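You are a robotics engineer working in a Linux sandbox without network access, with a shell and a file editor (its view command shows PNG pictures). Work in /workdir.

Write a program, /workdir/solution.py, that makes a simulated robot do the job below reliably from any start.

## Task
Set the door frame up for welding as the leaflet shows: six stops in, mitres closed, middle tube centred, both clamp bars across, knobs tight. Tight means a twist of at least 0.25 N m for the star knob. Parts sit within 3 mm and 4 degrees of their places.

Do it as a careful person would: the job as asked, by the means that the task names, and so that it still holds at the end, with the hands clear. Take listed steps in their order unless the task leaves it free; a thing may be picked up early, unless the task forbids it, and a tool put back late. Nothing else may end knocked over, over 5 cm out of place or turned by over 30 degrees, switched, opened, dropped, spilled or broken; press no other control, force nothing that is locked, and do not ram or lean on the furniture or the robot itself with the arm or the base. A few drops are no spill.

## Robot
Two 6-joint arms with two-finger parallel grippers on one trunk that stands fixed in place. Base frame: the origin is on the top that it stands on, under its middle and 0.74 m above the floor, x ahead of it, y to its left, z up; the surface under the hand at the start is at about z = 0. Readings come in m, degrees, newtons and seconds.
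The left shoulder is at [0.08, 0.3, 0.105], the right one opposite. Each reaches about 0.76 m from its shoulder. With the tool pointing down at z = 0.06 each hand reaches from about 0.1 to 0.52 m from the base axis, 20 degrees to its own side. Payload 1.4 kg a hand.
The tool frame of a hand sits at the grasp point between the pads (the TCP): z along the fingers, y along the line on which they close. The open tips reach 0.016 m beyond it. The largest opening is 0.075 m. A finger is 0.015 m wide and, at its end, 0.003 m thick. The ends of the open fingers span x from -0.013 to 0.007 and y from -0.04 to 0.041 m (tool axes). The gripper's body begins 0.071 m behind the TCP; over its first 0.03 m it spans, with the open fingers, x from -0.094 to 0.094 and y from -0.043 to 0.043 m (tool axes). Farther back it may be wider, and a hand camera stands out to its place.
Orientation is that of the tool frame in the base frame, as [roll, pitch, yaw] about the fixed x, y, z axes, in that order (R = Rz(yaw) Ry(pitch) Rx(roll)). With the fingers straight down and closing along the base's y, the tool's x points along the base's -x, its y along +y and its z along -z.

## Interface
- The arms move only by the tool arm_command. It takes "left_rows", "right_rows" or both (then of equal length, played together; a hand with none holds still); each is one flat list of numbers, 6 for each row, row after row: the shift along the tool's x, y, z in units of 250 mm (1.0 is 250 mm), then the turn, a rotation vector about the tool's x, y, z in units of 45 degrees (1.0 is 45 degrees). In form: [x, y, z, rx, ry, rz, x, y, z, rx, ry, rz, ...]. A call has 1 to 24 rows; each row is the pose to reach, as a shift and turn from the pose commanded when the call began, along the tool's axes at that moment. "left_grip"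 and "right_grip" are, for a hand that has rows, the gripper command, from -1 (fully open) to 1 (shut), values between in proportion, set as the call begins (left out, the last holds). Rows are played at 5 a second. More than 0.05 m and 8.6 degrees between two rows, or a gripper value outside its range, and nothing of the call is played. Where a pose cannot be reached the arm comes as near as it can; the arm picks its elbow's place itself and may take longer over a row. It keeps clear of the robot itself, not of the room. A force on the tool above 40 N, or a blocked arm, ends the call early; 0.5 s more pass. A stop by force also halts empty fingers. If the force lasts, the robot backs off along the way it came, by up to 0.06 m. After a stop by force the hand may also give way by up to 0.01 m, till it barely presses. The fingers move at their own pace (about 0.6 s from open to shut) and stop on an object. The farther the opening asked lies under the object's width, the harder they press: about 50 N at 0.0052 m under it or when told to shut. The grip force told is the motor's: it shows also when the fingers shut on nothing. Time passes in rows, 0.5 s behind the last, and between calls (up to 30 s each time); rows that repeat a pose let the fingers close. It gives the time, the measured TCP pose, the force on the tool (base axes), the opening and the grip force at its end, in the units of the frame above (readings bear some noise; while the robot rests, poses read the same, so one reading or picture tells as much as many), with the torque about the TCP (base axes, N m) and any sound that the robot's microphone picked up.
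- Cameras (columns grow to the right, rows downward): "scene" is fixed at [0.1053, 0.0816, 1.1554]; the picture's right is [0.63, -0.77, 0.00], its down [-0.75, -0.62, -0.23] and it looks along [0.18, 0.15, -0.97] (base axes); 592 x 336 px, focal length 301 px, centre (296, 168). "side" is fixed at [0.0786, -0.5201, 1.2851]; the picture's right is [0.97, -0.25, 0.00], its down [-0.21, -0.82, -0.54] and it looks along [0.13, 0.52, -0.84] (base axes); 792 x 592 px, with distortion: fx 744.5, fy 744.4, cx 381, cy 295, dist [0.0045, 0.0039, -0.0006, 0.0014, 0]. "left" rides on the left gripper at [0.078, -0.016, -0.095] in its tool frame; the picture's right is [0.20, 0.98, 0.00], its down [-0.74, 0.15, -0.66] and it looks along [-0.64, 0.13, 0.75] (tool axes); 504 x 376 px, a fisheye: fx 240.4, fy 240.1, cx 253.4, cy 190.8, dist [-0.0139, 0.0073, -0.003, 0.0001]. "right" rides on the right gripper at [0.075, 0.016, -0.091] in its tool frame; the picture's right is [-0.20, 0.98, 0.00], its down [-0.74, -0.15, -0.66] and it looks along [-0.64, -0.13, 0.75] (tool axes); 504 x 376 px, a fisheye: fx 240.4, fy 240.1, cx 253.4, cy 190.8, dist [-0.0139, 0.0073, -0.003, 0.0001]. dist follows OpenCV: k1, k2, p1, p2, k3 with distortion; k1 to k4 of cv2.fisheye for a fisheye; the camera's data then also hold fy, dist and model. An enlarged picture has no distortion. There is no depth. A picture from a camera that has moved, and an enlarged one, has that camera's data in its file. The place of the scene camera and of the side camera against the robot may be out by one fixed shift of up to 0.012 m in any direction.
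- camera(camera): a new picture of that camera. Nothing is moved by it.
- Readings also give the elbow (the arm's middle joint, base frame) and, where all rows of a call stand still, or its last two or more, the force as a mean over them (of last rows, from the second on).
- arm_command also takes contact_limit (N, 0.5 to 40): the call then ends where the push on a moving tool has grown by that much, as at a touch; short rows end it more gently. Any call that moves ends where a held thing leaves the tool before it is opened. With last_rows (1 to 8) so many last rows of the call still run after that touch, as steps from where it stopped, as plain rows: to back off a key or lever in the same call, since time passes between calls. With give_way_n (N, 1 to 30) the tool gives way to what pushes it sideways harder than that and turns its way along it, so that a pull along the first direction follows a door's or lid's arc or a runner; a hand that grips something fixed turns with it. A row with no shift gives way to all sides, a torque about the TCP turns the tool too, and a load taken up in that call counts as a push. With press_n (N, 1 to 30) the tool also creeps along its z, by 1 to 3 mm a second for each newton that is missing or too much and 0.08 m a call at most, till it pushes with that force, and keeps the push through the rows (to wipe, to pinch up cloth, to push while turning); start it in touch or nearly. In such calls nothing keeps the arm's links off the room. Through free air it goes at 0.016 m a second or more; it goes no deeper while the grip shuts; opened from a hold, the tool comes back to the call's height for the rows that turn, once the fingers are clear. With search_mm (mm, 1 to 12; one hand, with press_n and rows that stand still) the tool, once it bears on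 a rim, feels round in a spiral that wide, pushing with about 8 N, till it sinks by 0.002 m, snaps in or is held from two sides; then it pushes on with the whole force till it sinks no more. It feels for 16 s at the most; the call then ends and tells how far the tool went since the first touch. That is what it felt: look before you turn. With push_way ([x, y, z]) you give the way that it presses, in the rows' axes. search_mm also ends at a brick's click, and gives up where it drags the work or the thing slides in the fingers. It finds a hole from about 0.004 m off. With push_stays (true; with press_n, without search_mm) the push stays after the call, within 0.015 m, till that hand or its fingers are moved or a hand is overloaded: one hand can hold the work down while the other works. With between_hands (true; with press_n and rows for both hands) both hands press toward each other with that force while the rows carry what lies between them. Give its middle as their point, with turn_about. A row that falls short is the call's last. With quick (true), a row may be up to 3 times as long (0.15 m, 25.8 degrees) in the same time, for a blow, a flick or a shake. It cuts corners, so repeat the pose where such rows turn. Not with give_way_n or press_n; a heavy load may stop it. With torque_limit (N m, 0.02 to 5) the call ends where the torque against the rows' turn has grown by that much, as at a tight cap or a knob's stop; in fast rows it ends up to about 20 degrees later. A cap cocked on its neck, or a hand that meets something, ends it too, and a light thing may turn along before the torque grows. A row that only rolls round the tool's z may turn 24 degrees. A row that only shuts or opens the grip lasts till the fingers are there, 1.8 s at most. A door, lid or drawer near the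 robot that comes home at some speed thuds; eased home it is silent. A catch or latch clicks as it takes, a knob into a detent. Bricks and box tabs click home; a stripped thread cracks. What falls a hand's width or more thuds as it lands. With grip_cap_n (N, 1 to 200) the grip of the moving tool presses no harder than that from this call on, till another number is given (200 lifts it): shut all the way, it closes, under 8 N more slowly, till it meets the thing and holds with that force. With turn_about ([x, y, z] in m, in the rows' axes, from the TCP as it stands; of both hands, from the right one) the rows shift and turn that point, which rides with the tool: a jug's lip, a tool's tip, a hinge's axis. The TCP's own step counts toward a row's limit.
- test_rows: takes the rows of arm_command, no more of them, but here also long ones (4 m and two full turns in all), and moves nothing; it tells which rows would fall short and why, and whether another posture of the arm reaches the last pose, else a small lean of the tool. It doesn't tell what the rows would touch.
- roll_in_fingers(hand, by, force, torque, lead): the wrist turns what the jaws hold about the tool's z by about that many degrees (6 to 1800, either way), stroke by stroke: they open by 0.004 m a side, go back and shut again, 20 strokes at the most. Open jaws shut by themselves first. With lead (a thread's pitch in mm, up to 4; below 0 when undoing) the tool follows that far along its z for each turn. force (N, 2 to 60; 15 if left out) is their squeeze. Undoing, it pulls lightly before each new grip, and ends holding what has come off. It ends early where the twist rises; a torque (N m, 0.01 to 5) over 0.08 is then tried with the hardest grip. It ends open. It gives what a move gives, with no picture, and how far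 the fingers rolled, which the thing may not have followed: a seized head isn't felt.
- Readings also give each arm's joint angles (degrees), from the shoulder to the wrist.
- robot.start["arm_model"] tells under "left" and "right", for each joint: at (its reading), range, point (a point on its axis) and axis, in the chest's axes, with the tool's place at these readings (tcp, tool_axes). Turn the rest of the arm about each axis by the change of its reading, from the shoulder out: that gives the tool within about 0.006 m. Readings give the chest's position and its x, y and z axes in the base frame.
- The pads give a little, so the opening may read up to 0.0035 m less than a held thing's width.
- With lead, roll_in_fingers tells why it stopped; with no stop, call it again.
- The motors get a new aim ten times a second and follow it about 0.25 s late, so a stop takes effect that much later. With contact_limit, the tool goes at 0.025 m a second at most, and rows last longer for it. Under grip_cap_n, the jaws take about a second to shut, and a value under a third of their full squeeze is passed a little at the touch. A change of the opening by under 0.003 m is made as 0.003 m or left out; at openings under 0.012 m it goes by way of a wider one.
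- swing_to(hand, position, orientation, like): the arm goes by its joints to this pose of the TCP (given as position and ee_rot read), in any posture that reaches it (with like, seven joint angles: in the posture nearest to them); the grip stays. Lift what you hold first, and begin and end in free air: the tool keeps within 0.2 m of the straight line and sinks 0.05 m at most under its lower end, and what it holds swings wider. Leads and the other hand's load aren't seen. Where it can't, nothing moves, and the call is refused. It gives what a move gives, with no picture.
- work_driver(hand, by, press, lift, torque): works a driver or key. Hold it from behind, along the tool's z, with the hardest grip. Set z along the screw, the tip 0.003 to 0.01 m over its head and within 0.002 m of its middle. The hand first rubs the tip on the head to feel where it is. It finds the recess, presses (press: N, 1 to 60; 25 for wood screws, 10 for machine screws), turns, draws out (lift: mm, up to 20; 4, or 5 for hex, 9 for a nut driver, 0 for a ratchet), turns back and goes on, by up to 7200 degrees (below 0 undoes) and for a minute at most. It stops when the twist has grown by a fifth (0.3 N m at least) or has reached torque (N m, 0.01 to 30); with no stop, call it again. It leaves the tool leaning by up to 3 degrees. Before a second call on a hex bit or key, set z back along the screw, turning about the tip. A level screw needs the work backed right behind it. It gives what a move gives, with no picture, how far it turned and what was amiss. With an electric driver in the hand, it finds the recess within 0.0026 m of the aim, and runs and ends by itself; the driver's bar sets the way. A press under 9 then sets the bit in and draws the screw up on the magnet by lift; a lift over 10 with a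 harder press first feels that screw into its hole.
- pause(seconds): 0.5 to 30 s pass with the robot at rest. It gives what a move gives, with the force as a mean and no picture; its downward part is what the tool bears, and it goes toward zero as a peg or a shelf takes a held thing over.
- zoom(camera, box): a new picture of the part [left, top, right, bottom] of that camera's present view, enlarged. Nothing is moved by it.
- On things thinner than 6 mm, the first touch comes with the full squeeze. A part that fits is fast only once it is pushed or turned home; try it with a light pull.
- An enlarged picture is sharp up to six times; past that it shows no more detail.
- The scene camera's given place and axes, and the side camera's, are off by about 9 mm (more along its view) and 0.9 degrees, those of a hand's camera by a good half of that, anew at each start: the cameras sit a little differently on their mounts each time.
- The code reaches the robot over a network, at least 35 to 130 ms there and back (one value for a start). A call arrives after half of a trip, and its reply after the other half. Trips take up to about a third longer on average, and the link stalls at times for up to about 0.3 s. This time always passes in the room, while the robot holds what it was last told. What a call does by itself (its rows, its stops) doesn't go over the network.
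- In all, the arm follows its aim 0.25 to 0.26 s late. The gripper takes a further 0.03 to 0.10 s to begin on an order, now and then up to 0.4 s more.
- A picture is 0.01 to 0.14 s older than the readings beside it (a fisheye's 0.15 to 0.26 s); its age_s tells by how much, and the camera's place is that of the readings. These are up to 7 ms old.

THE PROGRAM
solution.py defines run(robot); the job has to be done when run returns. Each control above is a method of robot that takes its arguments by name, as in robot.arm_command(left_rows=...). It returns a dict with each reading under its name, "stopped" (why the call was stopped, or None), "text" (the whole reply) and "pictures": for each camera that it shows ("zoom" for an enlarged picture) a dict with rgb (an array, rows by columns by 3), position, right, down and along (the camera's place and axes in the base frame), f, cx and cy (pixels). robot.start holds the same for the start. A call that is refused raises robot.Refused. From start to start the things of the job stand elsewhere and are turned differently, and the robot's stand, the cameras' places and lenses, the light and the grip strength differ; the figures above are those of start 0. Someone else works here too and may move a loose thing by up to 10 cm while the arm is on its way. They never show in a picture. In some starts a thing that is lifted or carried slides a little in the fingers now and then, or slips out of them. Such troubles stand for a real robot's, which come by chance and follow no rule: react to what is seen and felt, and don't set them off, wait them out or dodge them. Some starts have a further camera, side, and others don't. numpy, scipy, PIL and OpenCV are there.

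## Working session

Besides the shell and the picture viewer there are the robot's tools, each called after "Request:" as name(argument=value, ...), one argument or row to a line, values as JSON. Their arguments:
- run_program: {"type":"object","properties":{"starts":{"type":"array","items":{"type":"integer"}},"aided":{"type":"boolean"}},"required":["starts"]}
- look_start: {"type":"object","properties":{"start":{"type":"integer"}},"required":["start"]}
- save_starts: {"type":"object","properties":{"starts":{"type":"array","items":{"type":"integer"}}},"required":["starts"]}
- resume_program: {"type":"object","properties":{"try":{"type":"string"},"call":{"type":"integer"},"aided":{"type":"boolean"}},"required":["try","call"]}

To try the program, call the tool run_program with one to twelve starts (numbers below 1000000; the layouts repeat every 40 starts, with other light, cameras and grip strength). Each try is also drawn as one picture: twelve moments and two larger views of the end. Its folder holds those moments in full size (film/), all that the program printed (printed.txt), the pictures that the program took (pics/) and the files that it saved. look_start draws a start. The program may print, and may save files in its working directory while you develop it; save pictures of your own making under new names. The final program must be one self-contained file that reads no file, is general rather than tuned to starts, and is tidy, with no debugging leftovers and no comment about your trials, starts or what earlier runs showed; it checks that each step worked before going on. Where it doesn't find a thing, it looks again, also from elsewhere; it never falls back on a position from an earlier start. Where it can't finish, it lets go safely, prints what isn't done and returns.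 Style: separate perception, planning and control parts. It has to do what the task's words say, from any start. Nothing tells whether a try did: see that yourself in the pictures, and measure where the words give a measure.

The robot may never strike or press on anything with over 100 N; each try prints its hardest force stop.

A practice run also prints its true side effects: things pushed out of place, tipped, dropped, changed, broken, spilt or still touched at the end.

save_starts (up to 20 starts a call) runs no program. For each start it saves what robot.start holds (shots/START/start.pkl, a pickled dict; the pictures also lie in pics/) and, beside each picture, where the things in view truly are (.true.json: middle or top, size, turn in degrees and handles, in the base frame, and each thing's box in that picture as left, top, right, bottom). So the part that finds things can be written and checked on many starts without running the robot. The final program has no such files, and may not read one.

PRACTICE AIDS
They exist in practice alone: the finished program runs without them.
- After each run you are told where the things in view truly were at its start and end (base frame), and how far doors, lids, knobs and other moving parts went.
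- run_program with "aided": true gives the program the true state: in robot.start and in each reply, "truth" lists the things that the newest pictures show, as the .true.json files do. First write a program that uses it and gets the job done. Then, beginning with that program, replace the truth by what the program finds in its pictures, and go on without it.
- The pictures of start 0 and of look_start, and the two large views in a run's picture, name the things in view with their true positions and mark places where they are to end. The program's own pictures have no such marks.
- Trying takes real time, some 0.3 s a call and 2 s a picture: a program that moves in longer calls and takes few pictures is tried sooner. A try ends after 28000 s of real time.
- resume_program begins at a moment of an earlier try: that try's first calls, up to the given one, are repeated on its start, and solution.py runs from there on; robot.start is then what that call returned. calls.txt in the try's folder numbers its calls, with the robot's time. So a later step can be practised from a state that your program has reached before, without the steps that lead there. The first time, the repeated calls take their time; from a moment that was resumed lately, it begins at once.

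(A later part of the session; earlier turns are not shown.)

```bash
cd /workdir && cat src/60_job.py
```

```text
# ======================================================================================
# The job
# ======================================================================================

class Job:
    """Sets the frame up step by step; after each move, good or bad, it looks again and goes on from what it sees."""

    def __init__(self, robot):
        self.robot, self.world, self.camera = robot, None, None
        self.arms = {hand: Arm(robot, hand) for hand in HANDS}
        self.models = {hand: arm.model for hand, arm in self.arms.items()}

    # ---- getting about

    def surroundings(self, arm):
        return Surroundings(self.world, self.models, arm.hand, arm.load)

    def travel(self, arm, q):
        """Takes one arm through the air to a posture, with the other one parked."""
        for other in self.arms.values():
            if other is not arm and q is not PARKED:
                self.park(other)
        points = hand_shape(arm.hand, round(arm.width / MM)).skin[::4]
        if arm.load:
            points = np.r_[points, apply(arm.held, arm.load.shape.skin[::2])]
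        arm.model.fix = np.eye(4)
        arm.follow(plan_path(self.surroundings(arm), arm.q, q, points))

    def hover_over(self, arm, tool):
        arm.model.fix = np.eye(4)
        q = arm.model.solve(raised(tool, HOVER))
        if not np.isfinite(q).all():
            raise Trouble('a place is out of reach')
        self.travel(arm, q)

    def park(self, arm):
        if not arm.parked:
            self.travel(arm, PARKED)
            arm.anchor()

    # ---- looking

    def get_ready(self):
        """Folds the arms away, finds the plate and what stands round it, and calibrates both arms on the plate."""
        rest = {hand: arm.q for hand, arm in self.arms.items()}
        for arm in self.arms.values():
            arm.anchor()
            arm.follow([TUCKED, np.r_[PARKED[0], TUCKED[1:]], PARKED])
        view = self.find_plate()
        view.camera = pose(self.camera_error()) @ view.camera
        self.world, self.camera.eye.camera = find_furniture(view), view.camera
        for hand, arm in self.arms.items():
            self.calibrate(arm, rest[hand])

    def find_plate(self):
        """Returns the view of a fixed camera that shows the plate."""
        for name in ('scene', 'scene', 'side'):
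            if name in self.robot.start['pictures']:
                self.camera = FixedCamera(self.robot, name)
                view = self.camera.overview()
                self.world = find_furniture(view)
                if self.world:
                    return view
        raise Trouble('the plate was not found')

    def camera_error(self):
        """How far the plate lies from where the fixed camera puts it, by a hand that sees nearly all its holes."""
        plate = self.world.plate
        arm = min(self.arms.values(), key=lambda arm: norm(arm_foot(arm.hand) - plate.position))
        for q in sorted(calibration_postures(self.surroundings(arm), plate, 0.07, 0), key=lambda q: abs(q[5])):
            self.travel(arm, q)
            view = arm.look(apply(plate.pose, HOLES), 0.08)
            eye = view.eye
            if match_holes(view, plate.pose, 0.11) >= len(HOLES) - 2:
                return (eye - view.eye) * [1, 1, 0]
        return np.zeros(3)

    def calibrate(self, arm, rest):
        world, sightings = self.world, []
        for attempt in range(3):
            for q in calibration_postures(self.surroundings(arm), world.plate, 0.035, attempt):
                self.travel(arm, q)
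                view = arm.look(apply(world.plate.pose, HOLES), 0.015)
                if match_holes(view, world.plate.pose, 0.055) and align_on_plate([view], world, 3 * MM, 1)[1] > 0.4:
                    sightings.append((arm.q, view.camera))
            if len(sightings) >= 7 and calibrate(arm.model, sightings, rest) < 1:
                return
        raise Trouble(f'the {arm.hand} hand does not see the plate well enough')

    def survey(self):
        for arm in self.arms.values():
            self.park(arm)
        update_parts(self.camera.overview(), self.world, trunks(self.models), self.camera.close_ups)

    def search(self, kind):
        """Looks over the table with the hands' cameras for a part that the fixed camera does not show."""
        world = self.world
        for arm, posture in itertools.product(self.arms.values(), SEARCH_POSTURES):
            try:
                self.travel(arm, posture)
            except NoWay:
                continue
            others, flat = [arm.fingers, world.plate, *trunks(self.models, arm.hand)], TableMap(arm.look(), world.table, 48)
            found = find_parts(flat, world, kind, 1, others, lambda points: [arm.look(points, 0.02)], 0.52)
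            if found:
                world.parts += found
                return
        world.sought.add(kind)
        raise Trouble(f'a {kind.name} was not found')

    def sight_plate(self, arm, near):
        """Corrects the arm's model by what its camera sees of the plate round a pose."""
        if arm.load:
            arm.load.pose = arm.load_pose
        for radius, shift, swing, searches in ((0.085, 2.5 * MM, 0.5, 1), (0.13, 5 * MM, 1.2, 3)):
            view = arm.look(near[:3, 3] + at_height(ring(radius, 8), 0))
            fix, share = align_on_plate([view], self.world, shift, swing, [arm.fingers], searches)
            if share > 0.35:
                arm.model.fix = fix @ arm.model.fix
                return
        raise Trouble('the plate does not show')

    def sight_part(self, arm, part):
        """Finds a part under the hand again. One that lies on the table corrects the arm's model."""
        if self.world.is_over_plate(part):
            self.sight_plate(arm, part.pose)
        view, others = arm.look(part.corners, 0.02), [arm.fingers, *self.world.bodies(part)]
        spread = [4 * MM, 4 * MM, 5 * MM, 6, 6, 4] if part.perched else [4 * MM, 4 * MM, 3 * MM, 0, 0, 3]
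        found, share = fit_body(part, [view], spread, others, searches=3)
        if share < 0.4:
            self.world.parts.remove(part)
            self.world.empty_places.append(part.position)
            raise Trouble(f'a {part.kind.name} is not where it was seen')
        shift = pose((part.position - found[:3, 3]) * (not part.perched))
        change = as_step(inverse(part.pose) @ shift @ found)
        arm.model.fix, part.pose = shift @ arm.model.fix, shift @ found
        if norm(change[:3]) > 6 * MM or norm(change[3:]) > 0.2:
            raise Trouble(f'a {part.kind.name} lies otherwise than it seemed')

    def sight_load(self, arm):
        """Finds how the held part sits in the fingers, where it may have slid."""
        part = arm.load
        part.pose = arm.load_pose
        view, fits = arm.look(part.corners, 0.012), []
        for slide, swing in ((2.5 * MM, 2), (6 * MM, 8)):
            spread = [slide, 0.8 * MM, slide, 0.5, swing, 0.5]
            fits.append(fit_body(part, [view], spread, [arm.fingers], arm.tool[:3, :3], searches=3))
            if fits[0][1] > 0.55:
                break
        part.pose, share = max(fits, key=lambda fit: fit[1])
        if share < 0.35:
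            raise Trouble(f'the {part.kind.name} does not show in the fingers')
        arm.held = inverse(arm.tool) @ part.pose

    # ---- picking up and putting down

    def come_down(self, arm, tool, slack):
        for height in (0.022, 0):
            arm.move_to(raised(tool, height))
            arm.settle(raised(tool, height), shift=slack, height=1.5 * MM + height, lean=1.2, spin=1, rounds=8)

    def pick_up(self, arm, hold):
        part = hold.site.part
        twin = inverse(part.pose) @ hold.at
        arm.set_opening(hold.opening, rows=1)
        self.hover_over(arm, hold.tool)
        self.sight_part(arm, part)
        part.pose = part.pose @ twin
        self.come_down(arm, part.pose @ hold.grasp, (hold.opening - hold.width) / 8)
        arm.grip(part, hold)

    def put_down(self, arm, hold):
        """Sets the load down on the table from the hover over it."""
        with contextlib.suppress(Trouble):
            self.sight_load(arm)
        arm.carry_to(raised(hold.at, 0.01))
        arm.settle_load(raised(hold.at, 0.01), shift=3 * MM, height=2 * MM, lean=1.2, spin=2, rounds=3)
        arm.carry_to(raised(hold.at, -4 * MM), 3 * MM, free=False)
        arm.release(hold.opening, hold.at)

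    def carry(self, start, goal):
        """Takes a part to the table or into a seat; if that fails, back to where it came from."""
        arm = self.arms[start.hand]
        self.pick_up(arm, start)
        try:
            arm.rise()
            self.hover_over(arm, goal.tool)
            if goal.site.seat:
                self.lower_into(arm, goal)
            else:
                self.put_down(arm, goal)
        except Trouble:
            self.world.failures.append((goal.hand, goal.tool))
            if arm.holding:
                retreat = plan_retreat(self.world, self.models, start)
                self.hover_over(arm, retreat.tool)
                self.put_down(arm, retreat)
            raise

    def rake(self, rake):
        """Pulls a part along the table with the shut fingers."""
        arm, shift = self.arms[rake.hand], (rake.end - rake.start)[:3, 3]
        arm.set_opening(0)
        self.hover_over(arm, rake.start)
        self.sight_part(arm, rake.part)
        self.come_down(arm, rake.start, 2 * MM)
        arm.move_to(rake.end, 6 * MM, free=False)
        arm.move_to(pose(4 * MM * (Z - unit(shift))) @ rake.end, free=False)
        self.world.parts.remove(rake.part)

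    # ---- seating

    def guide(self, arm, at, slack):
        """Settles the load at a pose over the plate by sight."""
        spin = np.degrees(0.4 * arm.load.kind.leeway / arm.load.shape.reach)
        arm.settle_load(at, shift=slack, height=1.2 * MM, spin=spin, sight=lambda: self.sight_plate(arm, at))

    def sink(self, arm, seat):
        """Lowers the load into a seat stage by stage. Tells whether it got down, or landed on something."""
        kind = arm.load.kind
        for index, stage in enumerate(kind.stages):
            at = seat @ pose(stage)
            arm.carry_to(at, 4 * MM, free=index == 0)
            if index and arm.load_pose[2, 3] - max(at[2, 3], seat[2, 3]) > (6 if kind is KNOB else 3.2) * MM:
                return False
            if index == 0 or kind.slack < 4 * MM:
                self.guide(arm, at, kind.slack if index else 0.5 * MM)
        return True

    def lower_into(self, arm, hold):
        """Brings the load from the hover into its seat, trying a little to the sides if it lands on something."""
        name, seat = arm.load.kind.name, between_neighbours(self.world, arm.load, hold.at)
        for x, y in ((0, 0), (0, 0), (1.2, 0), (-1.2, 0), (0, 1.2), (0, -1.2), (2.4, 0), (-2.4, 0)):
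            self.sight_load(arm)
            if (abs(as_step(arm.held @ hold.grasp)) > [0.015, 1, 0.007, 1, 0.2, 1]).any():
                raise Trouble(f'a {name} has slid too far in the fingers')
            self.sight_plate(arm, hold.at)
            if self.sink(arm, seat @ pose([x * MM, y * MM, 0])):
                return
            arm.carry_to(raised(hold.at, HOVER))
        raise Trouble(f'a {name} does not go into its place')

    def grip_in_seat(self, start, goal):
        """Grips a part that lies about in its seat; the shutting fingers set it right sideways."""
        arm, part = self.arms[start.hand], start.site.part
        arm.set_opening(start.opening, rows=1)
        self.hover_over(arm, start.tool)
        self.sight_plate(arm, goal.at)
        self.come_down(arm, start.tool, (start.opening - start.width) / 8)
        part.pose = goal.at @ pose((inverse(goal.at) @ start.at)[0, 3] * X)
        arm.settle(part.pose @ start.grasp, shift=0.8 * MM, height=1.5 * MM, spin=0.3, sight=lambda: self.sight_plate(arm, goal.at))
        arm.grip(part, start)

    def stroke(self, arm, axis, tool):
        """Turns the knob on by one stroke from a tool pose. Tells whether it is tight."""
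        while True:
            try:
                arm.circle(axis, tool, KNOB_STROKE, free=False, torque_limit=0.55)
                stopped = False
            except Stopped:
                stopped = True
            if stopped or arm.twist > 0.3:
                arm.circle(axis, tool, arm.angle_about(axis, tool) + KNOB_PROBE, free=False)
                if arm.twist > 0.5:
                    return True
            if not stopped or arm.angle_about(axis, tool) > KNOB_STROKE - KNOB_PROBE:
                return False

    def screw_on(self, arm, hold):
        """Winds the knob in the fingers down its stud, stroke by stroke, until it is tight. Returns the last stroke's angle."""
        knob, tool = arm.load, raised(hold.at @ inverse(arm.held), 5 * MM * (not arm.load.seat))
        knob.seat = hold.site.seat
        for _ in range(28):
            if self.stroke(arm, hold.at, tool):
                self.world.tight.add(knob.seat)
                return arm.angle_about(hold.at, tool)
            arm.release(KNOB_OPENING, hold.at)
            tool = hold.tool
            arm.circle(hold.at, tool, 0, step=7)
            arm.settle(tool, shift=1.5 * MM, height=1.5 * MM, lean=1, spin=3, rounds=4)
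            arm.grip(knob, hold)
        knob.seat = None
        raise Trouble('a knob does not get tight')

    def move(self, start, goal):
        """Takes a part from one place to the next, or sets it right where it is."""
        arm, part, seat = self.arms[start.hand], start.site.part, goal.site.seat
        step = as_step(inverse(start.tool) @ goal.tool)
        if seat and part.kind is KNOB and part.seat:
            goal.site.part = part
            self.grip_in_seat(goal, goal)
        elif seat and norm(step[:3]) < 7 * MM and norm(step[3:]) < 0.12:
            self.grip_in_seat(start, goal)
            self.guide(arm, goal.at @ pose(part.kind.stages[-1]), part.kind.slack)
        else:
            part.seat = None
            self.carry(start, goal)
        if seat and part.kind.press:
            arm.carry_to(goal.at @ pose(part.kind.stages[-1] + part.kind.press * Y), MM, free=False)
        if seat:
            turned = self.screw_on(arm, goal) if part.kind is KNOB else 0
            arm.release(goal.opening, goal.at @ turn(Z, -turned))
            part.seat = seat
            self.world.settings[part.kind, seat] += 1

    # ---- the whole

    def let_go(self):
        """Sets down what a hand still holds, opens it and lifts it clear."""
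        for arm in self.arms.values():
            if arm.parked:
                continue
            with contextlib.suppress(Trouble):
                if arm.holding:
                    lowest = apply(arm.load_pose, arm.load.shape.corners)[:, 2].min()
                    for _ in range(int(lowest / 0.006) + 1):
                        aim = raised(arm.tool, -0.009)
                        arm.move_to(aim, free=False)
                        if arm.tool[2, 3] - aim[2, 3] > 0.006:
                            break
            with contextlib.suppress(Trouble):
                if arm.holding:
                    arm.release(arm.width + 0.014, arm.load_pose)
                arm.load = None
                arm.rise()

    def step(self):
        """Looks, and does the next thing. Tells whether there was one."""
        self.survey()
        action = plan_next(self.world, self.models)
        if isinstance(action, Kind):
            self.search(action)
        elif action:
            first = (action.hand, action.start) if isinstance(action, Rake) else (action[0].hand, action[0].tool)
            self.world.failures.append(first)
            self.rake(action) if isinstance(action, Rake) else self.move(*action)
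            self.world.failures.pop()
            self.arms[first[0]].rise()
        return bool(action)

    def work(self):
        troubles = collections.Counter()
        for _ in range(120):
            try:
                if not self.step():
                    break
            except Trouble as trouble:
                print(f'Looking again: {trouble}.')
                self.let_go()
                troubles[str(trouble)] += 1
                if troubles[str(trouble)] >= (2 if 'not found' in str(trouble) else 8):
                    break
        for arm in self.arms.values():
            with contextlib.suppress(Trouble):
                self.park(arm)


def what_is_left(world):
    """What is not done, in words."""
    left = []
    for kind, _ in STEPS:
        left += [f'no {kind.name} at {name}' for name in world.open_seats(kind)]
        for part in world.of_kind(kind):
            if part.seat and kind is KNOB and part.seat not in world.tight:
                left.append(f'the knob on {part.seat} is not tight')
            elif part.seat and kind is not KNOB and world.misfit(part) > 3 * MM:
                left.append(f'the {kind.name} at {part.seat} is out of place')
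    return left


def run(robot):
    job = Job(robot)
    try:
        job.get_ready()
    except Trouble as trouble:
        print(f'Nothing is done: {trouble}.')
        return
    job.work()
    left = what_is_left(job.world)
    print('Not done: ' + '; '.join(left) + '.' if left else 'The door frame is set up.')
```

```bash
cd /workdir && cat src/20_kin.py src/25_world.py && cat dev/debug.py
```

```text
# ======================================================================================
# Model of the robot
# ======================================================================================

HANDS = {'left': -1, 'right': 1}            # the arms are mirror images
SHOULDER_OUT, SHOULDER_UP = 0.02, 0.105
UPPER_ARM, FOREARM, WRIST = 0.26403, 0.25224, 0.074
ELBOW_BEND = 13.762
WRIST_TO_TCP = np.array([0.044, 0, 0.1663])
JOINT_MIN = np.array([-148, -88, 2, -88, 2, -118.0])
JOINT_MAX = np.array([173, 118, 175, 88, 178, 118.0])
TUCKED = np.array([0, 10, 78, 80, 90, 0.0])
PARKED = np.array([-143, 32, 50, 85, 90, 0.0])
SEARCH_POSTURES = np.array([[azimuth, shoulder, 92 - shoulder, 86, 90, 0.0]
                            for shoulder, way in ((-25, 1), (10, -1), (32, 1)) for azimuth in range(-90, 121, 30)[::way]])
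FULL_OPENING = 0.075
# In millimetres: a height along the tool's z, the finger's back edge in x and its thickness there.
FINGER_PROFILE = ((-66, -98, 30), (-55, -98, 27), (-42, -66, 21), (-13, -33, 8), (16, -7, 3))
FINGER_FRONT = 7


def arm_foot(hand):
    return np.array([0.06, -0.3 * HANDS[hand], 0])


def arm_points(hand, q):
    """Shoulder, elbow, wrist and wrist roll joint for joint angles q."""
    azimuth = np.radians(HANDS[hand] * q[..., 0])
    out = np.stack([np.cos(azimuth), np.sin(azimuth), 0 * azimuth], -1)
    points = [arm_foot(hand) + SHOULDER_OUT * out + SHOULDER_UP * Z]
    pitches = np.radians(np.cumsum(q[..., 1:4], -1) - [0, ELBOW_BEND, 0])
    for i, length in enumerate((UPPER_ARM, FOREARM, WRIST)):
        pitch = pitches[..., i, None]
        points.append(points[-1] + length * (np.sin(pitch) * out + np.cos(pitch) * Z))
    return points


def tool_pose(hand, q):
    side = HANDS[hand]
    axes = (turn(Z, side * q[..., 0]) @ turn(Y, q[..., 1:4].sum(-1))
            @ turn(X, side * (q[..., 4] - 90)) @ turn(Z, side * q[..., 5]))
    return pose(arm_points(hand, q)[-1]) @ axes @ pose(WRIST_TO_TCP)


def joint_angles(hand, T):
    """Joint angles with the elbow up for tool poses T; not a number where out of reach."""
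    side = HANDS[hand]
    wrist = T[..., :3, 3] - T[..., :3, :3] @ WRIST_TO_TCP - arm_foot(hand) - SHOULDER_UP * Z
    azimuth = heading(wrist)
    M = turn(Z, -azimuth) @ T
    pitch = np.arctan2(M[..., 0, 2], M[..., 2, 2]) % (2 * np.pi)
    out = norm(wrist[..., :2]) - SHOULDER_OUT - WRIST * np.sin(pitch)
    up = wrist[..., 2] - WRIST * np.cos(pitch)
    cosine = (out ** 2 + up ** 2 - UPPER_ARM ** 2 - FOREARM ** 2) / (2 * UPPER_ARM * FOREARM)
    bend = np.arccos(np.where(abs(cosine) < 1, cosine, np.nan))
    shoulder = np.degrees(np.arctan2(out, up) - np.arctan2(FOREARM * np.sin(bend), UPPER_ARM + FOREARM * cosine))
    elbow = np.degrees(bend) + ELBOW_BEND
    sideways = np.degrees(np.arcsin(np.clip(M[..., 1, 2], -1, 1)))
    roll = np.degrees(np.arctan2(M[..., 1, 0], M[..., 1, 1]))
    return np.stack([side * azimuth, shoulder, elbow, np.degrees(pitch) - shoulder - elbow,
                     90 - side * sideways, side * roll], -1)


def joint_room(q, bend=14):
    """Degrees left to the nearest joint limit or to the elbow's least bend; negative if out of reach."""
    low = np.maximum(JOINT_MIN, [-180, -30, ELBOW_BEND + bend, -180, 0, -180])
    return np.nan_to_num(np.minimum(q - low, JOINT_MAX - q).min(-1), nan=-99)


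@functools.lru_cache(maxsize=64)
def finger_shape(opening):
    """The fingers at an opening in whole millimetres, in the tool frame."""
    half = opening / 2
    finger = loft(*((oblong(back, FINGER_FRONT, half, half + thickness), z) for z, back, thickness in FINGER_PROFILE))
    return Shape(*(one[i:i + 2] for one in (finger, finger * [1, -1, 1]) for i in range(len(finger) - 1)))


@functools.lru_cache(maxsize=64)
def hand_shape(hand, opening):
    """The fingers, the gripper's body and the camera."""
    rail, side = opening / 2 + 30, 16 * HANDS[hand]
    return Shape(*finger_shape(opening).lofts, block(-98, 7, -rail, rail, -71, -65), block(-95, 5, -47, 47, -92, -71),
                 lathe((31, -200), (31, -92), at=(-44, 0), count=12), block(0, 72, -12, 12, -128, -104),
                 block(68, 104, side - 18, side + 18, -127, -91))


def trunk_shape(hand, q):
    lofts = [block(-36, 36, -100, 100, 0, 6), lathe((45, 0), (50, 150), count=12)]
    if q is not None:
        joints = np.array(arm_points(hand, np.array(q))) - arm_foot(hand)
        ball = lathe((35, -45), (52, 0), (35, 45), count=8)
        lofts += [np.concatenate([one + ball, other + ball]) for one, other in zip(joints, joints[1:])]
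    return Shape(*lofts)


class ArmModel:
    """Where an arm and its camera truly are at given joint readings."""

    def __init__(self, hand, mount):
        self.hand = hand
        self.zero = np.zeros(6)         # true minus read joint angles
        self.foot = np.eye(4)           # how far the arm as a whole is out
        self.mount = mount              # the camera in the tool frame
        self.fix = np.eye(4)            # a correction from sight that holds for nearby postures

    def tool(self, q):
        return self.fix @ self.foot @ tool_pose(self.hand, q + self.zero)

    def solve(self, tool):
        return joint_angles(self.hand, inverse(self.fix @ self.foot) @ tool) - self.zero

    def links(self, q):
        """Points along the middle of the arm from the elbow on."""
        _, elbow, wrist, roll = arm_points(self.hand, q + self.zero)
        line = np.concatenate([np.linspace(elbow, wrist, 7, axis=-2), np.linspace(wrist, roll, 3, axis=-2)], -2)
        return apply(self.foot, line)

    def jacobian(self, q, point):
        """Shift (m) and turn (degrees) of a point that rides with the tool, per degree of each joint."""
        moved = self.tool(q + 0.01 * np.eye(6)) @ inverse(self.tool(q))
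        shift = apply(moved, point[None])[:, 0] - point
        return np.concatenate([shift, np.degrees(as_step(moved)[:, 3:])], 1).T / 0.01

    def trunk(self, q=None):
        """The arm's base, and with joint angles its links, as a body."""
        return Body(trunk_shape(self.hand, None if q is None else tuple(q)), self.foot @ pose(arm_foot(self.hand)))


def trunks(models, away=None):
    """The parked arms as bodies; of an arm that is away, only the base."""
    return [model.trunk(None if hand == away else PARKED) for hand, model in models.items()]


POLE = Body(Shape(lathe((55, 0), (55, 45), count=12), lathe((40, 45), (40, 105), at=(-5, 0), count=12),
                  loft((ring(28, 12) - [10, 0], 105), (ring(28, 12) - [150, 0], 550))), np.eye(4))


# ======================================================================================
# Model of the workplace
# ======================================================================================

class Part(Body):
    """A loose part; seat names its place on the plate once it is there."""

    def __init__(self, kind, at):
        super().__init__(kind.shape, at)
        self.kind, self.seat = kind, None

    @property
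    def perched(self):
        """Whether it lies on something else than the table."""
        corners = self.corners
        low = corners[corners[:, 2] < 3 * MM] - self.position
        return not len(low) or (low @ unit(low.mean(0) * [1, 1, 0])).min() > 0.02


def misfit(kind, at, seat):
    """How far the worse end of a part lies from its place in a seat, in the best of its twin poses."""
    ends = np.outer([-1, 1], X) * (kind.patch[0] - kind.patch[1]) / 2 + 5 * MM * Z
    return norm(apply(at @ kind.twins, ends) - apply(seat, ends)).max(1).min()


class World:
    """What has been found on the table so far."""

    def __init__(self, plate):
        self.plate = Body(PLATE, plate)
        self.rack, self.leaflet, self.wall = None, None, None
        self.table = plate[:2, 3] + oblong(-0.25, 0.25, -0.45, 0.45)    # an outline
        self.parts = []
        self.settings = collections.Counter()   # how often each kind was set down in each of its seats
        self.tight = set()                      # the seats whose knobs are tight
        self.failures = []                      # hands, each with a tool pose that came to nothing
        self.empty_places = []                  # where a hand did not find the part that it came for
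        self.sought = set()                     # the kinds of which the hands' cameras found no more

    @property
    def studs(self):
        return [Body(STUD, self.plate.pose @ pose(at)) for at in STUDS]

    def bodies(self, without=None):
        known = [self.plate, *self.studs, self.rack, self.leaflet, self.wall, POLE, *self.parts]
        return [body for body in known if body is not None and body is not without]

    def of_kind(self, kind):
        return [part for part in self.parts if part.kind is kind]

    def loose(self, kind=None):
        return [part for part in self.parts if not part.seat and kind in (None, part.kind)]

    def open_seats(self, kind):
        taken = [part.seat for part in self.of_kind(kind)]
        return {name: at for name, at in dict(STEPS)[kind].items() if name not in taken}

    def seat_pose(self, kind, name):
        return self.plate.pose @ dict(STEPS)[kind][name]

    def misfit(self, part):
        return misfit(part.kind, part.pose, self.seat_pose(part.kind, part.seat))

    def is_over_plate(self, part):
        return self.plate.top_over(part.corners).max() > 0.8 * PLATE_TOP

    def ground_under(self, points):
        """The height of what a part could lie on at the places of some points."""
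        middle, drilled = points.mean(0), [(self.plate, HOLES), (self.rack, RACK_HOLES)]
        ground = np.zeros(len(points))
        for body, holes in drilled + [(part, None) for part in self.parts]:
            if body is not None and norm(body.position - middle) < body.shape.reach + norm(points - middle).max():
                solid = holes is None or nearest(points, apply(body.pose, holes))[1] > 8 * MM
                ground = np.maximum(ground, body.top_over(points) * solid)
        return ground

    def laid_down(self, shape, at):
        """How a shape comes to rest when it is lowered from a level pose; what it barely touches does not hold it."""
        levers = shape.skin @ at[:3, :3].T
        ground = np.min([self.ground_under(at[:3, 3] + levers + shift) for shift in at_height(ring(2.5 * MM, 4), 0)], 0)
        needed = ground - levers[:, 2]
        height, slope = needed.max(), np.zeros(2)
        if np.ptp(ground) > 3 * MM:
            lowest = linprog(X, -at_height(levers[:, :2], 1)[:, [2, 0, 1]], -needed, bounds=[(0, 1)] + [(-0.7, 0.7)] * 2).x
            if lowest[0] < height - 2 * MM:
                height, slope = lowest[0], lowest[1:]
        tilt = turn(unit(np.cross([*slope, 0], Z)), np.degrees(np.arctan(norm(slope))))
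        return pose([*at[:2, 3], height], tilt[:3, :3] @ at[:3, :3])

    def room_on_table(self, point):
        return cv2.pointPolygonTest(self.table.astype(np.float32), (float(point[0]), float(point[1])), True)


def clearance(points, bodies, limit=0.02):
    """How far points lie from the nearest body, up to a limit."""
    flat = points.reshape(-1, 3)
    low, high, out = flat.min(0) - limit, flat.max(0) + limit, np.full(len(flat), limit)
    for body in bodies:
        corners = body.corners
        if (corners.max(0) > low).all() and (corners.min(0) < high).all():
            out = np.minimum(out, body.distance(flat, limit))
    return out.reshape(points.shape[:-1])


# ---- development hooks
import pickle, time, traceback, builtins
np.set_printoptions(linewidth=200, suppress=True, precision=2)
_LOG = open('log.txt', 'w'); _S = dict(n=0, depth=0, t=0., calls=0, job=None, ims=[], sheet=0)
def log(*a):
    builtins.print('%5.0f %4d' % (_S['t'], _S['calls']), ' ' * _S['depth'], *a, file=_LOG, flush=True)
def print(*a):
    log('PRINT', *a); builtins.print(*a); _S['prints'] = _S.get('prints', 0) + 1
    if _S['prints'] > _S.get('maxprints', 12): raise SystemExit
def _st(T):
    s = as_step(T); return np.r_[s[:3] * 1e3, np.degrees(s[3:])].round(1)
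def _wrap(cls, name, before=None, after=None):
    f = getattr(cls, name)
    def g(self, *a, **k):
        if before: log(name, before(self, *a, **k))
        _S['depth'] += 1
        try: r = f(self, *a, **k)
        finally: _S['depth'] -= 1
        if after: log(name, '->', after(self, r, *a, **k))
        return r
    setattr(cls, name, g)
def _overlay(view, body, others, size=300):
    P = view.pixels(visible_marks(body, view, others)[0]); k = size / view.size.max()
    im = np.zeros((size, size, 3), np.uint8); r = cv2.resize(view.rgb[:, :, ::-1], None, fx=k, fy=k, interpolation=cv2.INTER_AREA); im[:r.shape[0], :r.shape[1]] = r[:size, :size]
    for p in (P + .5) * k - .5: cv2.circle(im, tuple((p * 16).round().astype(int).tolist()), 8, (0, 0, 255), -1, cv2.LINE_AA, 4)
    return im
def _flush():
    ims = _S['ims']
    if not ims: return
    ims += [ims[0] * 0] * (-len(ims) % 5)
    cv2.imwrite('sheet%02d.jpg' % _S['sheet'], np.vstack([np.hstack(ims[i:i + 5]) for i in range(0, len(ims), 5)])); _S['sheet'] += 1; _S['ims'] = []
_fit = fit_body
def fit_body(body, views, spread, others=(), *a, **k):
    p, s = _fit(body, views, spread, others, *a, **k); _S['share'] = s
    if views[0].size.max() < 600 and _S.get('ready') and not _S.get('quiet'):
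        name = getattr(getattr(body, 'kind', None), 'name', 'plate'); _S['n'] += 1
        log('fit#%d' % _S['n'], name, 'share %.2f' % s, 'moved', np.r_[(p[:3, 3] - body.position) * 1e3, _st(p @ inverse(body.pose))[3:]].round(1))
        im = _overlay(views[0], Body(body.shape, p), others); cv2.putText(im, '%d %.2f' % (_S['n'], s), (3, 14), 0, .5, (255, 0, 0), 2); _S['ims'].append(im)
        if len(_S['ims']) == 20: _flush()
    return p, s
def _take_after(self, reply, f=Arm._take):
    f(self, reply); _S['t'] = reply.get('time', 0); self.reply = reply
    for k in reply:
        if 'out of reach' in k: log('SHORT', k, reply[k])
    if reply.get('stopped'): log('STOPPED', reply['stopped'])
    for line in reply.get('text', '').split('\n'):
        if 'sound' in line or 'heard' in line: log('SOUND', line[:200])
Arm._take = _take_after
def _err(arm, T): return 'err', np.r_[(arm.tool - T)[:3, 3] * 1e3, _st(arm.tool @ inverse(T))[3:]].round(1), 'F', arm.reply[arm.hand + '_force']
def _fmt(t): return ' '.join(map(str, t))
_wrap(Arm, 'move_to', after=lambda s, r, T, *a, **k: _fmt(_err(s, T)))
_wrap(Arm, 'settle', after=lambda s, r, T, *a, **k: _fmt((r, *_err(s, T))))
_wrap(Arm, 'set_opening', after=lambda s, r, o, *a, **k: '%.1f w %.1f' % (o * 1e3, s.width * 1e3))
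def _h(s, h): return '%s %s %s at %s lean %d gap %d q %s' % (h.hand, h.site.kind.name, h.site.seat, (h.at[:3, 3] * 1e3).round(), angle_between(h.tool[:3, 2], -Z), round((h.opening - h.width) * 1e3), s.models[h.hand].solve(h.tool).round())
_wrap(Job, 'move', before=lambda s, a, b: _h(s, a) + ' ==> ' + _h(s, b))
_wrap(Job, 'sink', before=lambda *a: '', after=lambda s, r, *a: r)
def _parts(s, *a): return ' '.join('%s%s%s' % (p.kind.name.replace(' ', '')[:5], (p.position * 1e3).round().astype(int).tolist(), '+' if p.seat else '') for p in s.world.parts) + ' n=%d' % len(s.world.parts)
def _seated(s):
    out = []
    for p in s.world.parts:
        if p.seat and p.kind is not STOP:
            seat = s.world.seat_pose(p.kind, p.seat); T = p.pose @ p.kind.twins; T = T[(T[:, :3, 0] @ seat[:3, 0]).argmax()]
            e = np.r_[(inverse(s.world.plate.pose) @ T)[:2, 3] * 1e3, _st(inverse(seat) @ T)[5]]
            out.append('%s(%.1f %.1f %.1f|%.1f)' % (p.kind.name[:3], *e, misfit(p.kind, p.pose, seat) * 1e3))
    return ' '.join(out)
def _loose(s): return ' '.join('%s%s' % (p.kind.name.replace(' ', '')[:5], (p.position * 1e3).round().astype(int).tolist()) for p in s.world.parts if not p.seat)
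def _surveyed(s, r):
    now = _loose(s); before = _S.get('loose', ''); _S['loose'] = now
    new = ' '.join(x for x in now.replace(', ', ',').split() if x not in before.replace(', ', ',').split())
    _save(s)
    return 'n=%d new: %s seated: %s' % (len(s.world.parts), new, _seated(s))
_wrap(Job, 'survey', after=_surveyed)
_KINDS = {k.name: k for k, _ in STEPS}
def _save(job, extra=None):
    w = job.world; fix = lambda d: {k: v for k, v in d.items() if isinstance(v, (np.ndarray, float, int, str, type(None)))}
    st = dict(extra=extra, scene=job.camera.eye.camera, settings={(k.name, n): v for (k, n), v in w.settings.items()}, more=dict(tight=w.tight, failures=w.failures, empty_places=w.empty_places), table=w.table, furn={n: getattr(w, n) and getattr(w, n).pose for n in ('plate', 'rack', 'leaflet', 'wall')},
              parts=[(p.kind.name, fix(vars(p))) for p in w.parts], pics={n: dict(v.picture, rgb=v.rgb.shape) for n, v in [('scene', job.camera.eye)] + [(h, a.eye) for h, a in job.arms.items()]},
              arms={h: (fix(vars(a)), fix(vars(a.model)), a.load and w.parts.index(a.load)) for h, a in job.arms.items()})
    pickle.dump(st, open('ck_%d.pkl' % _S['calls'], 'wb'))
def _restore(robot, blob, calls):
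    import base64; st = pickle.loads(base64.b64decode(blob)); _S.update(calls=calls, ready=1)
    start = dict(robot.start); start['pictures'] = {n: dict(p, rgb=np.zeros(p['rgb'], np.uint8)) for n, p in st['pics'].items()}
    for h in HANDS:
        for k, v in (('_position', [.4, 0, .1]), ('_ee_rot', [180, 0, 180]), ('_width', 0), ('_ft_torque', [0, 0, 0]), ('_joint angles', [0] * 7)): start.setdefault(h + k, v)
    robot.start = start; job = Job(robot); job.camera = FixedCamera(robot, 'scene'); job.camera.eye.camera = st['scene']; w = job.world = World(st['furn']['plate']); w.table = st['table']
    vars(w).update(st['more']); w.settings.update({(_KINDS[k], n): v for (k, n), v in st['settings'].items()})
    for n, shape in (('rack', RACK), ('leaflet', LEAFLET), ('wall', WALL)):
        if st['furn'][n] is not None: setattr(w, n, Body(shape, st['furn'][n]))
    for name, d in st['parts']: w.parts.append(Part(_KINDS[name], d['pose'])); vars(w.parts[-1]).update(d)
    for h, (a, m, load) in st['arms'].items():
        arm = job.arms[h]; vars(arm).update(a); vars(arm.model).update(m); arm.load = None if load is None else w.parts[load]
    return job, st['extra']
_so = Job.screw_on
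def _screw(self, arm, hold):
    _save(self, dict(hand=hold.hand, at=hold.at, grasp=hold.grasp, width=hold.width, opening=hold.opening)); log('screw_on', arm.q, _st(inverse(hold.at) @ arm.load_pose)); return _so(self, arm, hold)
Job.screw_on = _screw
_DATA = []
_pl = Arm._send
def _play(self, commands, **k):
    r0, c0 = self.read, self.command
    try: _pl(self, commands, **k)
    finally: _DATA.append((self.hand, self.load and self.load.kind.name, _S.get('in'), r0, c0, self.read, self.command, self.way.copy(), np.array(commands)[-3:]))
Arm._send = _play
def _tag(name):
    f = getattr(Arm, name)
    def g(self, *a, **k):
        _S['in'] = name + ('' if k.get('free', True) else '!')
        try: return f(self, *a, **k)
        finally: _S['in'] = None
    setattr(Arm, name, g)
_tag('follow'); _tag('nudge')
_wrap(Job, 'get_ready', after=lambda s, r: (_S.update(ready=1), _fmt((s.world.plate.position, _parts(s))))[1])
_wrap(Job, 'stroke', after=lambda s, r, arm, axis, tool: _fmt((r, 'angle %.0f twist %.2f w %.1f' % (arm.angle_about(axis, tool), arm.twist, arm.width * 1e3))))
_wrap(Job, 'rake', before=lambda s, r: _fmt((r.hand, r.part.kind.name, (r.start[:3, 3] * 1e3).round(), (r.end[:3, 3] * 1e3).round())))
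_wrap(Job, 'grip_in_seat', before=lambda *a: '')
_wrap(Job, 'camera_error', after=lambda s, r: r * 1e3)
_wrap(Arm, 'anchor', after=lambda s, r: _fmt((s.hand, s.command - s.read, s.reply.get('stopped'))))
_wrap(Job, 'search', before=lambda s, k: k.name)
_TN = dict(zip((k for k, _ in STEPS), ('round stop', 'long frame tube', 'short frame tube', 'middle tube', 'clamp bar', 'star knob')))
def _versus(job, part, T):
    if not _S.get('truth'): return ''
    P = job.world.plate; true_plate = np.r_[(P.position[:2] / .05).round() * .05, PLATE_TOP]; L = inverse(P.pose) @ T
    c = [(norm(t['centre'] - true_plate - L[:3, 3]), t) for t in _S['truth'] if t['name'] == _TN[part.kind]]
    if not c: return ''
    t = min(c, key=lambda e: e[0])[1]; d = t['centre'] - true_plate - L[:3, 3]
    return d * 1e3, (t['yaw'] - heading(L[:3, 0]) + 45) % 90 - 45, L
def _guided(job, r, arm, at, slack):
    v = _versus(job, arm.load, arm.load_pose)
    if not v: return ''
    Rt = (inverse(job.world.plate.pose) @ arm.tool)[:3, :3]
    return 'TRUTH %s %s true-believed %s yaw %.1f tool %s at %s lean %d' % (arm.hand, arm.load.kind.name.replace(' ', '_'), v[0].round(1), v[1], (v[0] @ Rt).round(1), (v[2][:3, 3] * 1e3).round(1), angle_between(arm.tool[:3, 2], -Z))
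_wrap(Job, 'guide', after=_guided)
_co = TableMap.colour_of
def _colour_of(self, part, *a):
    c = _co(self, part, *a); _S.setdefault('seatc', []).append('%s%.0f/%.0f' % (part.kind.name[0], 100 * _S['share'], 100 * c)); return c
TableMap.colour_of = _colour_of
_up = update_parts
def update_parts(*a):
    _S.update(quiet=1, seatc=[]); _up(*a); _S['quiet'] = 0; log('seats', *_S['seatc'])
_cal = calibrate
def calibrate(model, sightings, rest):
    e = _cal(model, sightings, rest); log('calibrate', model.hand, len(sightings), '%.2f' % e, model.zero, model.foot[:3, 3] * 1e3); return e
class _Robot:
    def __init__(self, r): self._r = r
    def __getattr__(self, n):
        v = getattr(self._r, n)
        if n in ('start', 'Refused'): return v
        def g(*a, **k):
            _S['calls'] += 1; r = v(*a, **k)
            if r.get('pictures'): _S['truth'] = r.get('truth'); _S['pic'] = r['pictures']
            return r
        return g
_run = run
def run(robot):
    t0 = time.time()
    try: globals().get('_resume', _run)(_Robot(robot))
    except SystemExit: log('exit')
    except Exception: log(traceback.format_exc()); builtins.print(traceback.format_exc()[-600:])
    log('END real %.0f cpu %.0f' % (time.time() - t0, time.process_time())); _flush(); pickle.dump(_DATA, open('moves.pkl', 'wb'))
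```

```bash
cd /workdir && grep -l test_rows dev/* tmp/*.py 2>/dev/null; grep -rh "would meet" runs/*/log.txt runs/*/printed.txt 2>/dev/null | cut -c1-400 | sort | uniq -c | sort -rn | head -20; ls tmp | head -80
```

```text
dev/e1.py
tmp/b1.py
tmp/b2.py
tmp/resume.py
      1 right hand out of reach, approached as far as the arm can: row 2 (row 2: the arm would meet the robot's body; short by 0.011 m and 0.0 degrees)
      1  [  5.33 -18.77 144.01  68.27  78.53 -48.03]] {'stopped': None, 'text': "right hand would fall short: row 2, 3 (row 2: the arm would meet the robot's body; short by 0.018 m and 3.0 degrees; no clear posture reaches the last pose from here; it does with the tool turned by [-11.0, 9.0, 5.0] degrees about the base axes)", 'right hand would fall short': "row 2, 3 (row 2: the arm would meet the robot's
      1  [  5.33 -18.59 146.33  63.69  78.53 -48.03]] {'stopped': None, 'text': "right hand would fall short: row 2, 3, 4 (row 2: the arm would meet the robot's body; short by 0.012 m and 0.0 degrees; another posture of the arm reaches the last pose)", 'right hand would fall short': "row 2, 3, 4 (row 2: the arm would meet the robot's body; short by 0.012 m and 0.0 degrees; another posture of the arm reach
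      1  1124  935    SHORT left hand out of reach, approached as far as the arm can row 4 (row 4: the arm would meet the robot's body; short by 0.011 m and 0.0 degrees)
      1  1098  912    SHORT left hand out of reach, approached as far as the arm can row 4 (row 4: the arm would meet the robot's body; short by 0.01 m and 0.0 degrees)
      1  1073  889    SHORT left hand out of reach, approached as far as the arm can row 4 (row 4: the arm would meet the robot's body; short by 0.011 m and 0.0 degrees)
      1  1048  866    SHORT left hand out of reach, approached as far as the arm can row 3 (row 3: the arm would meet the robot's body; short by 0.009 m and 0.0 degrees)
      1  1022  843    SHORT left hand out of reach, approached as far as the arm can row 2 (row 2: the arm would meet the robot's body; short by 0.003 m and 0.0 degrees)
      1   997  820    SHORT left hand out of reach, approached as far as the arm can row 3 (row 3: the arm would meet the robot's body; short by 0.011 m and 0.0 degrees)
      1   972  797    SHORT left hand out of reach, approached as far as the arm can row 3 (row 3: the arm would meet the robot's body; short by 0.004 m and 1.0 degrees)
      1   946  774    SHORT left hand out of reach, approached as far as the arm can row 3 (row 3: the arm would meet the robot's body; short by 0.007 m and 0.0 degrees)
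      1   771  522   SHORT left hand out of reach, approached as far as the arm can row 12 (row 12: the arm would meet the robot's body; short by 0.012 m and 4.0 degrees)
      1   727  499   SHORT right hand out of reach, approached as far as the arm can row 15 (row 15: the arm would meet the robot's body; short by 0.014 m and 3.0 degrees)
      1   697  478   SHORT left hand out of reach, approached as far as the arm can row 12 (row 12: the arm would meet the robot's body; short by 0.013 m and 4.0 degrees)
      1   652  455   SHORT right hand out of reach, approached as far as the arm can row 15 (row 15: the arm would meet the robot's body; short by 0.014 m and 3.0 degrees)
      1   622  434   SHORT left hand out of reach, approached as far as the arm can row 12 (row 12: the arm would meet the robot's body; short by 0.013 m and 4.0 degrees)
      1   580  411   SHORT right hand out of reach, approached as far as the arm can row 15 (row 15: the arm would meet the robot's body; short by 0.014 m and 3.0 degrees)
      1   550  390   SHORT left hand out of reach, approached as far as the arm can row 11 (row 11: the arm would meet the robot's body; short by 0.014 m and 5.0 degrees)
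      1   510  369   SHORT left hand out of reach, approached as far as the arm can row 12 (row 12: the arm would meet the robot's body; short by 0.014 m and 5.0 degrees)
a.jpg
a.png
b.png
b1.py
b2.py
bench.pkl
cal1.pkl
cal2.pkl
calviews.pkl
calviews2.pkl
fit.py
fits.pkl
grid.py
hyst.pkl
k.py
k2.py
k3.py
log.txt
m0.png
m1.png
mont.py
o.py
o0.png
o1.png
p1.txt
p2.txt
pa0.txt
pa1.txt
plan_all.txt
plates.json
plates.py
reg.pkl
resume.py
s1.py
s2.py
s3.py
s4.py
s5.py
s6.py
self.npz
self.pkl
selfF.npy
sk.py
src_v1
src_v2
sub.py
t.py
t2.py
t28.py
t35.py
t35b.py
t4.py
tnp.py
tr.py
truth.txt
v1.py
v2.py
v3.py
v4.py
v5.py
v6.py
v7.py
```

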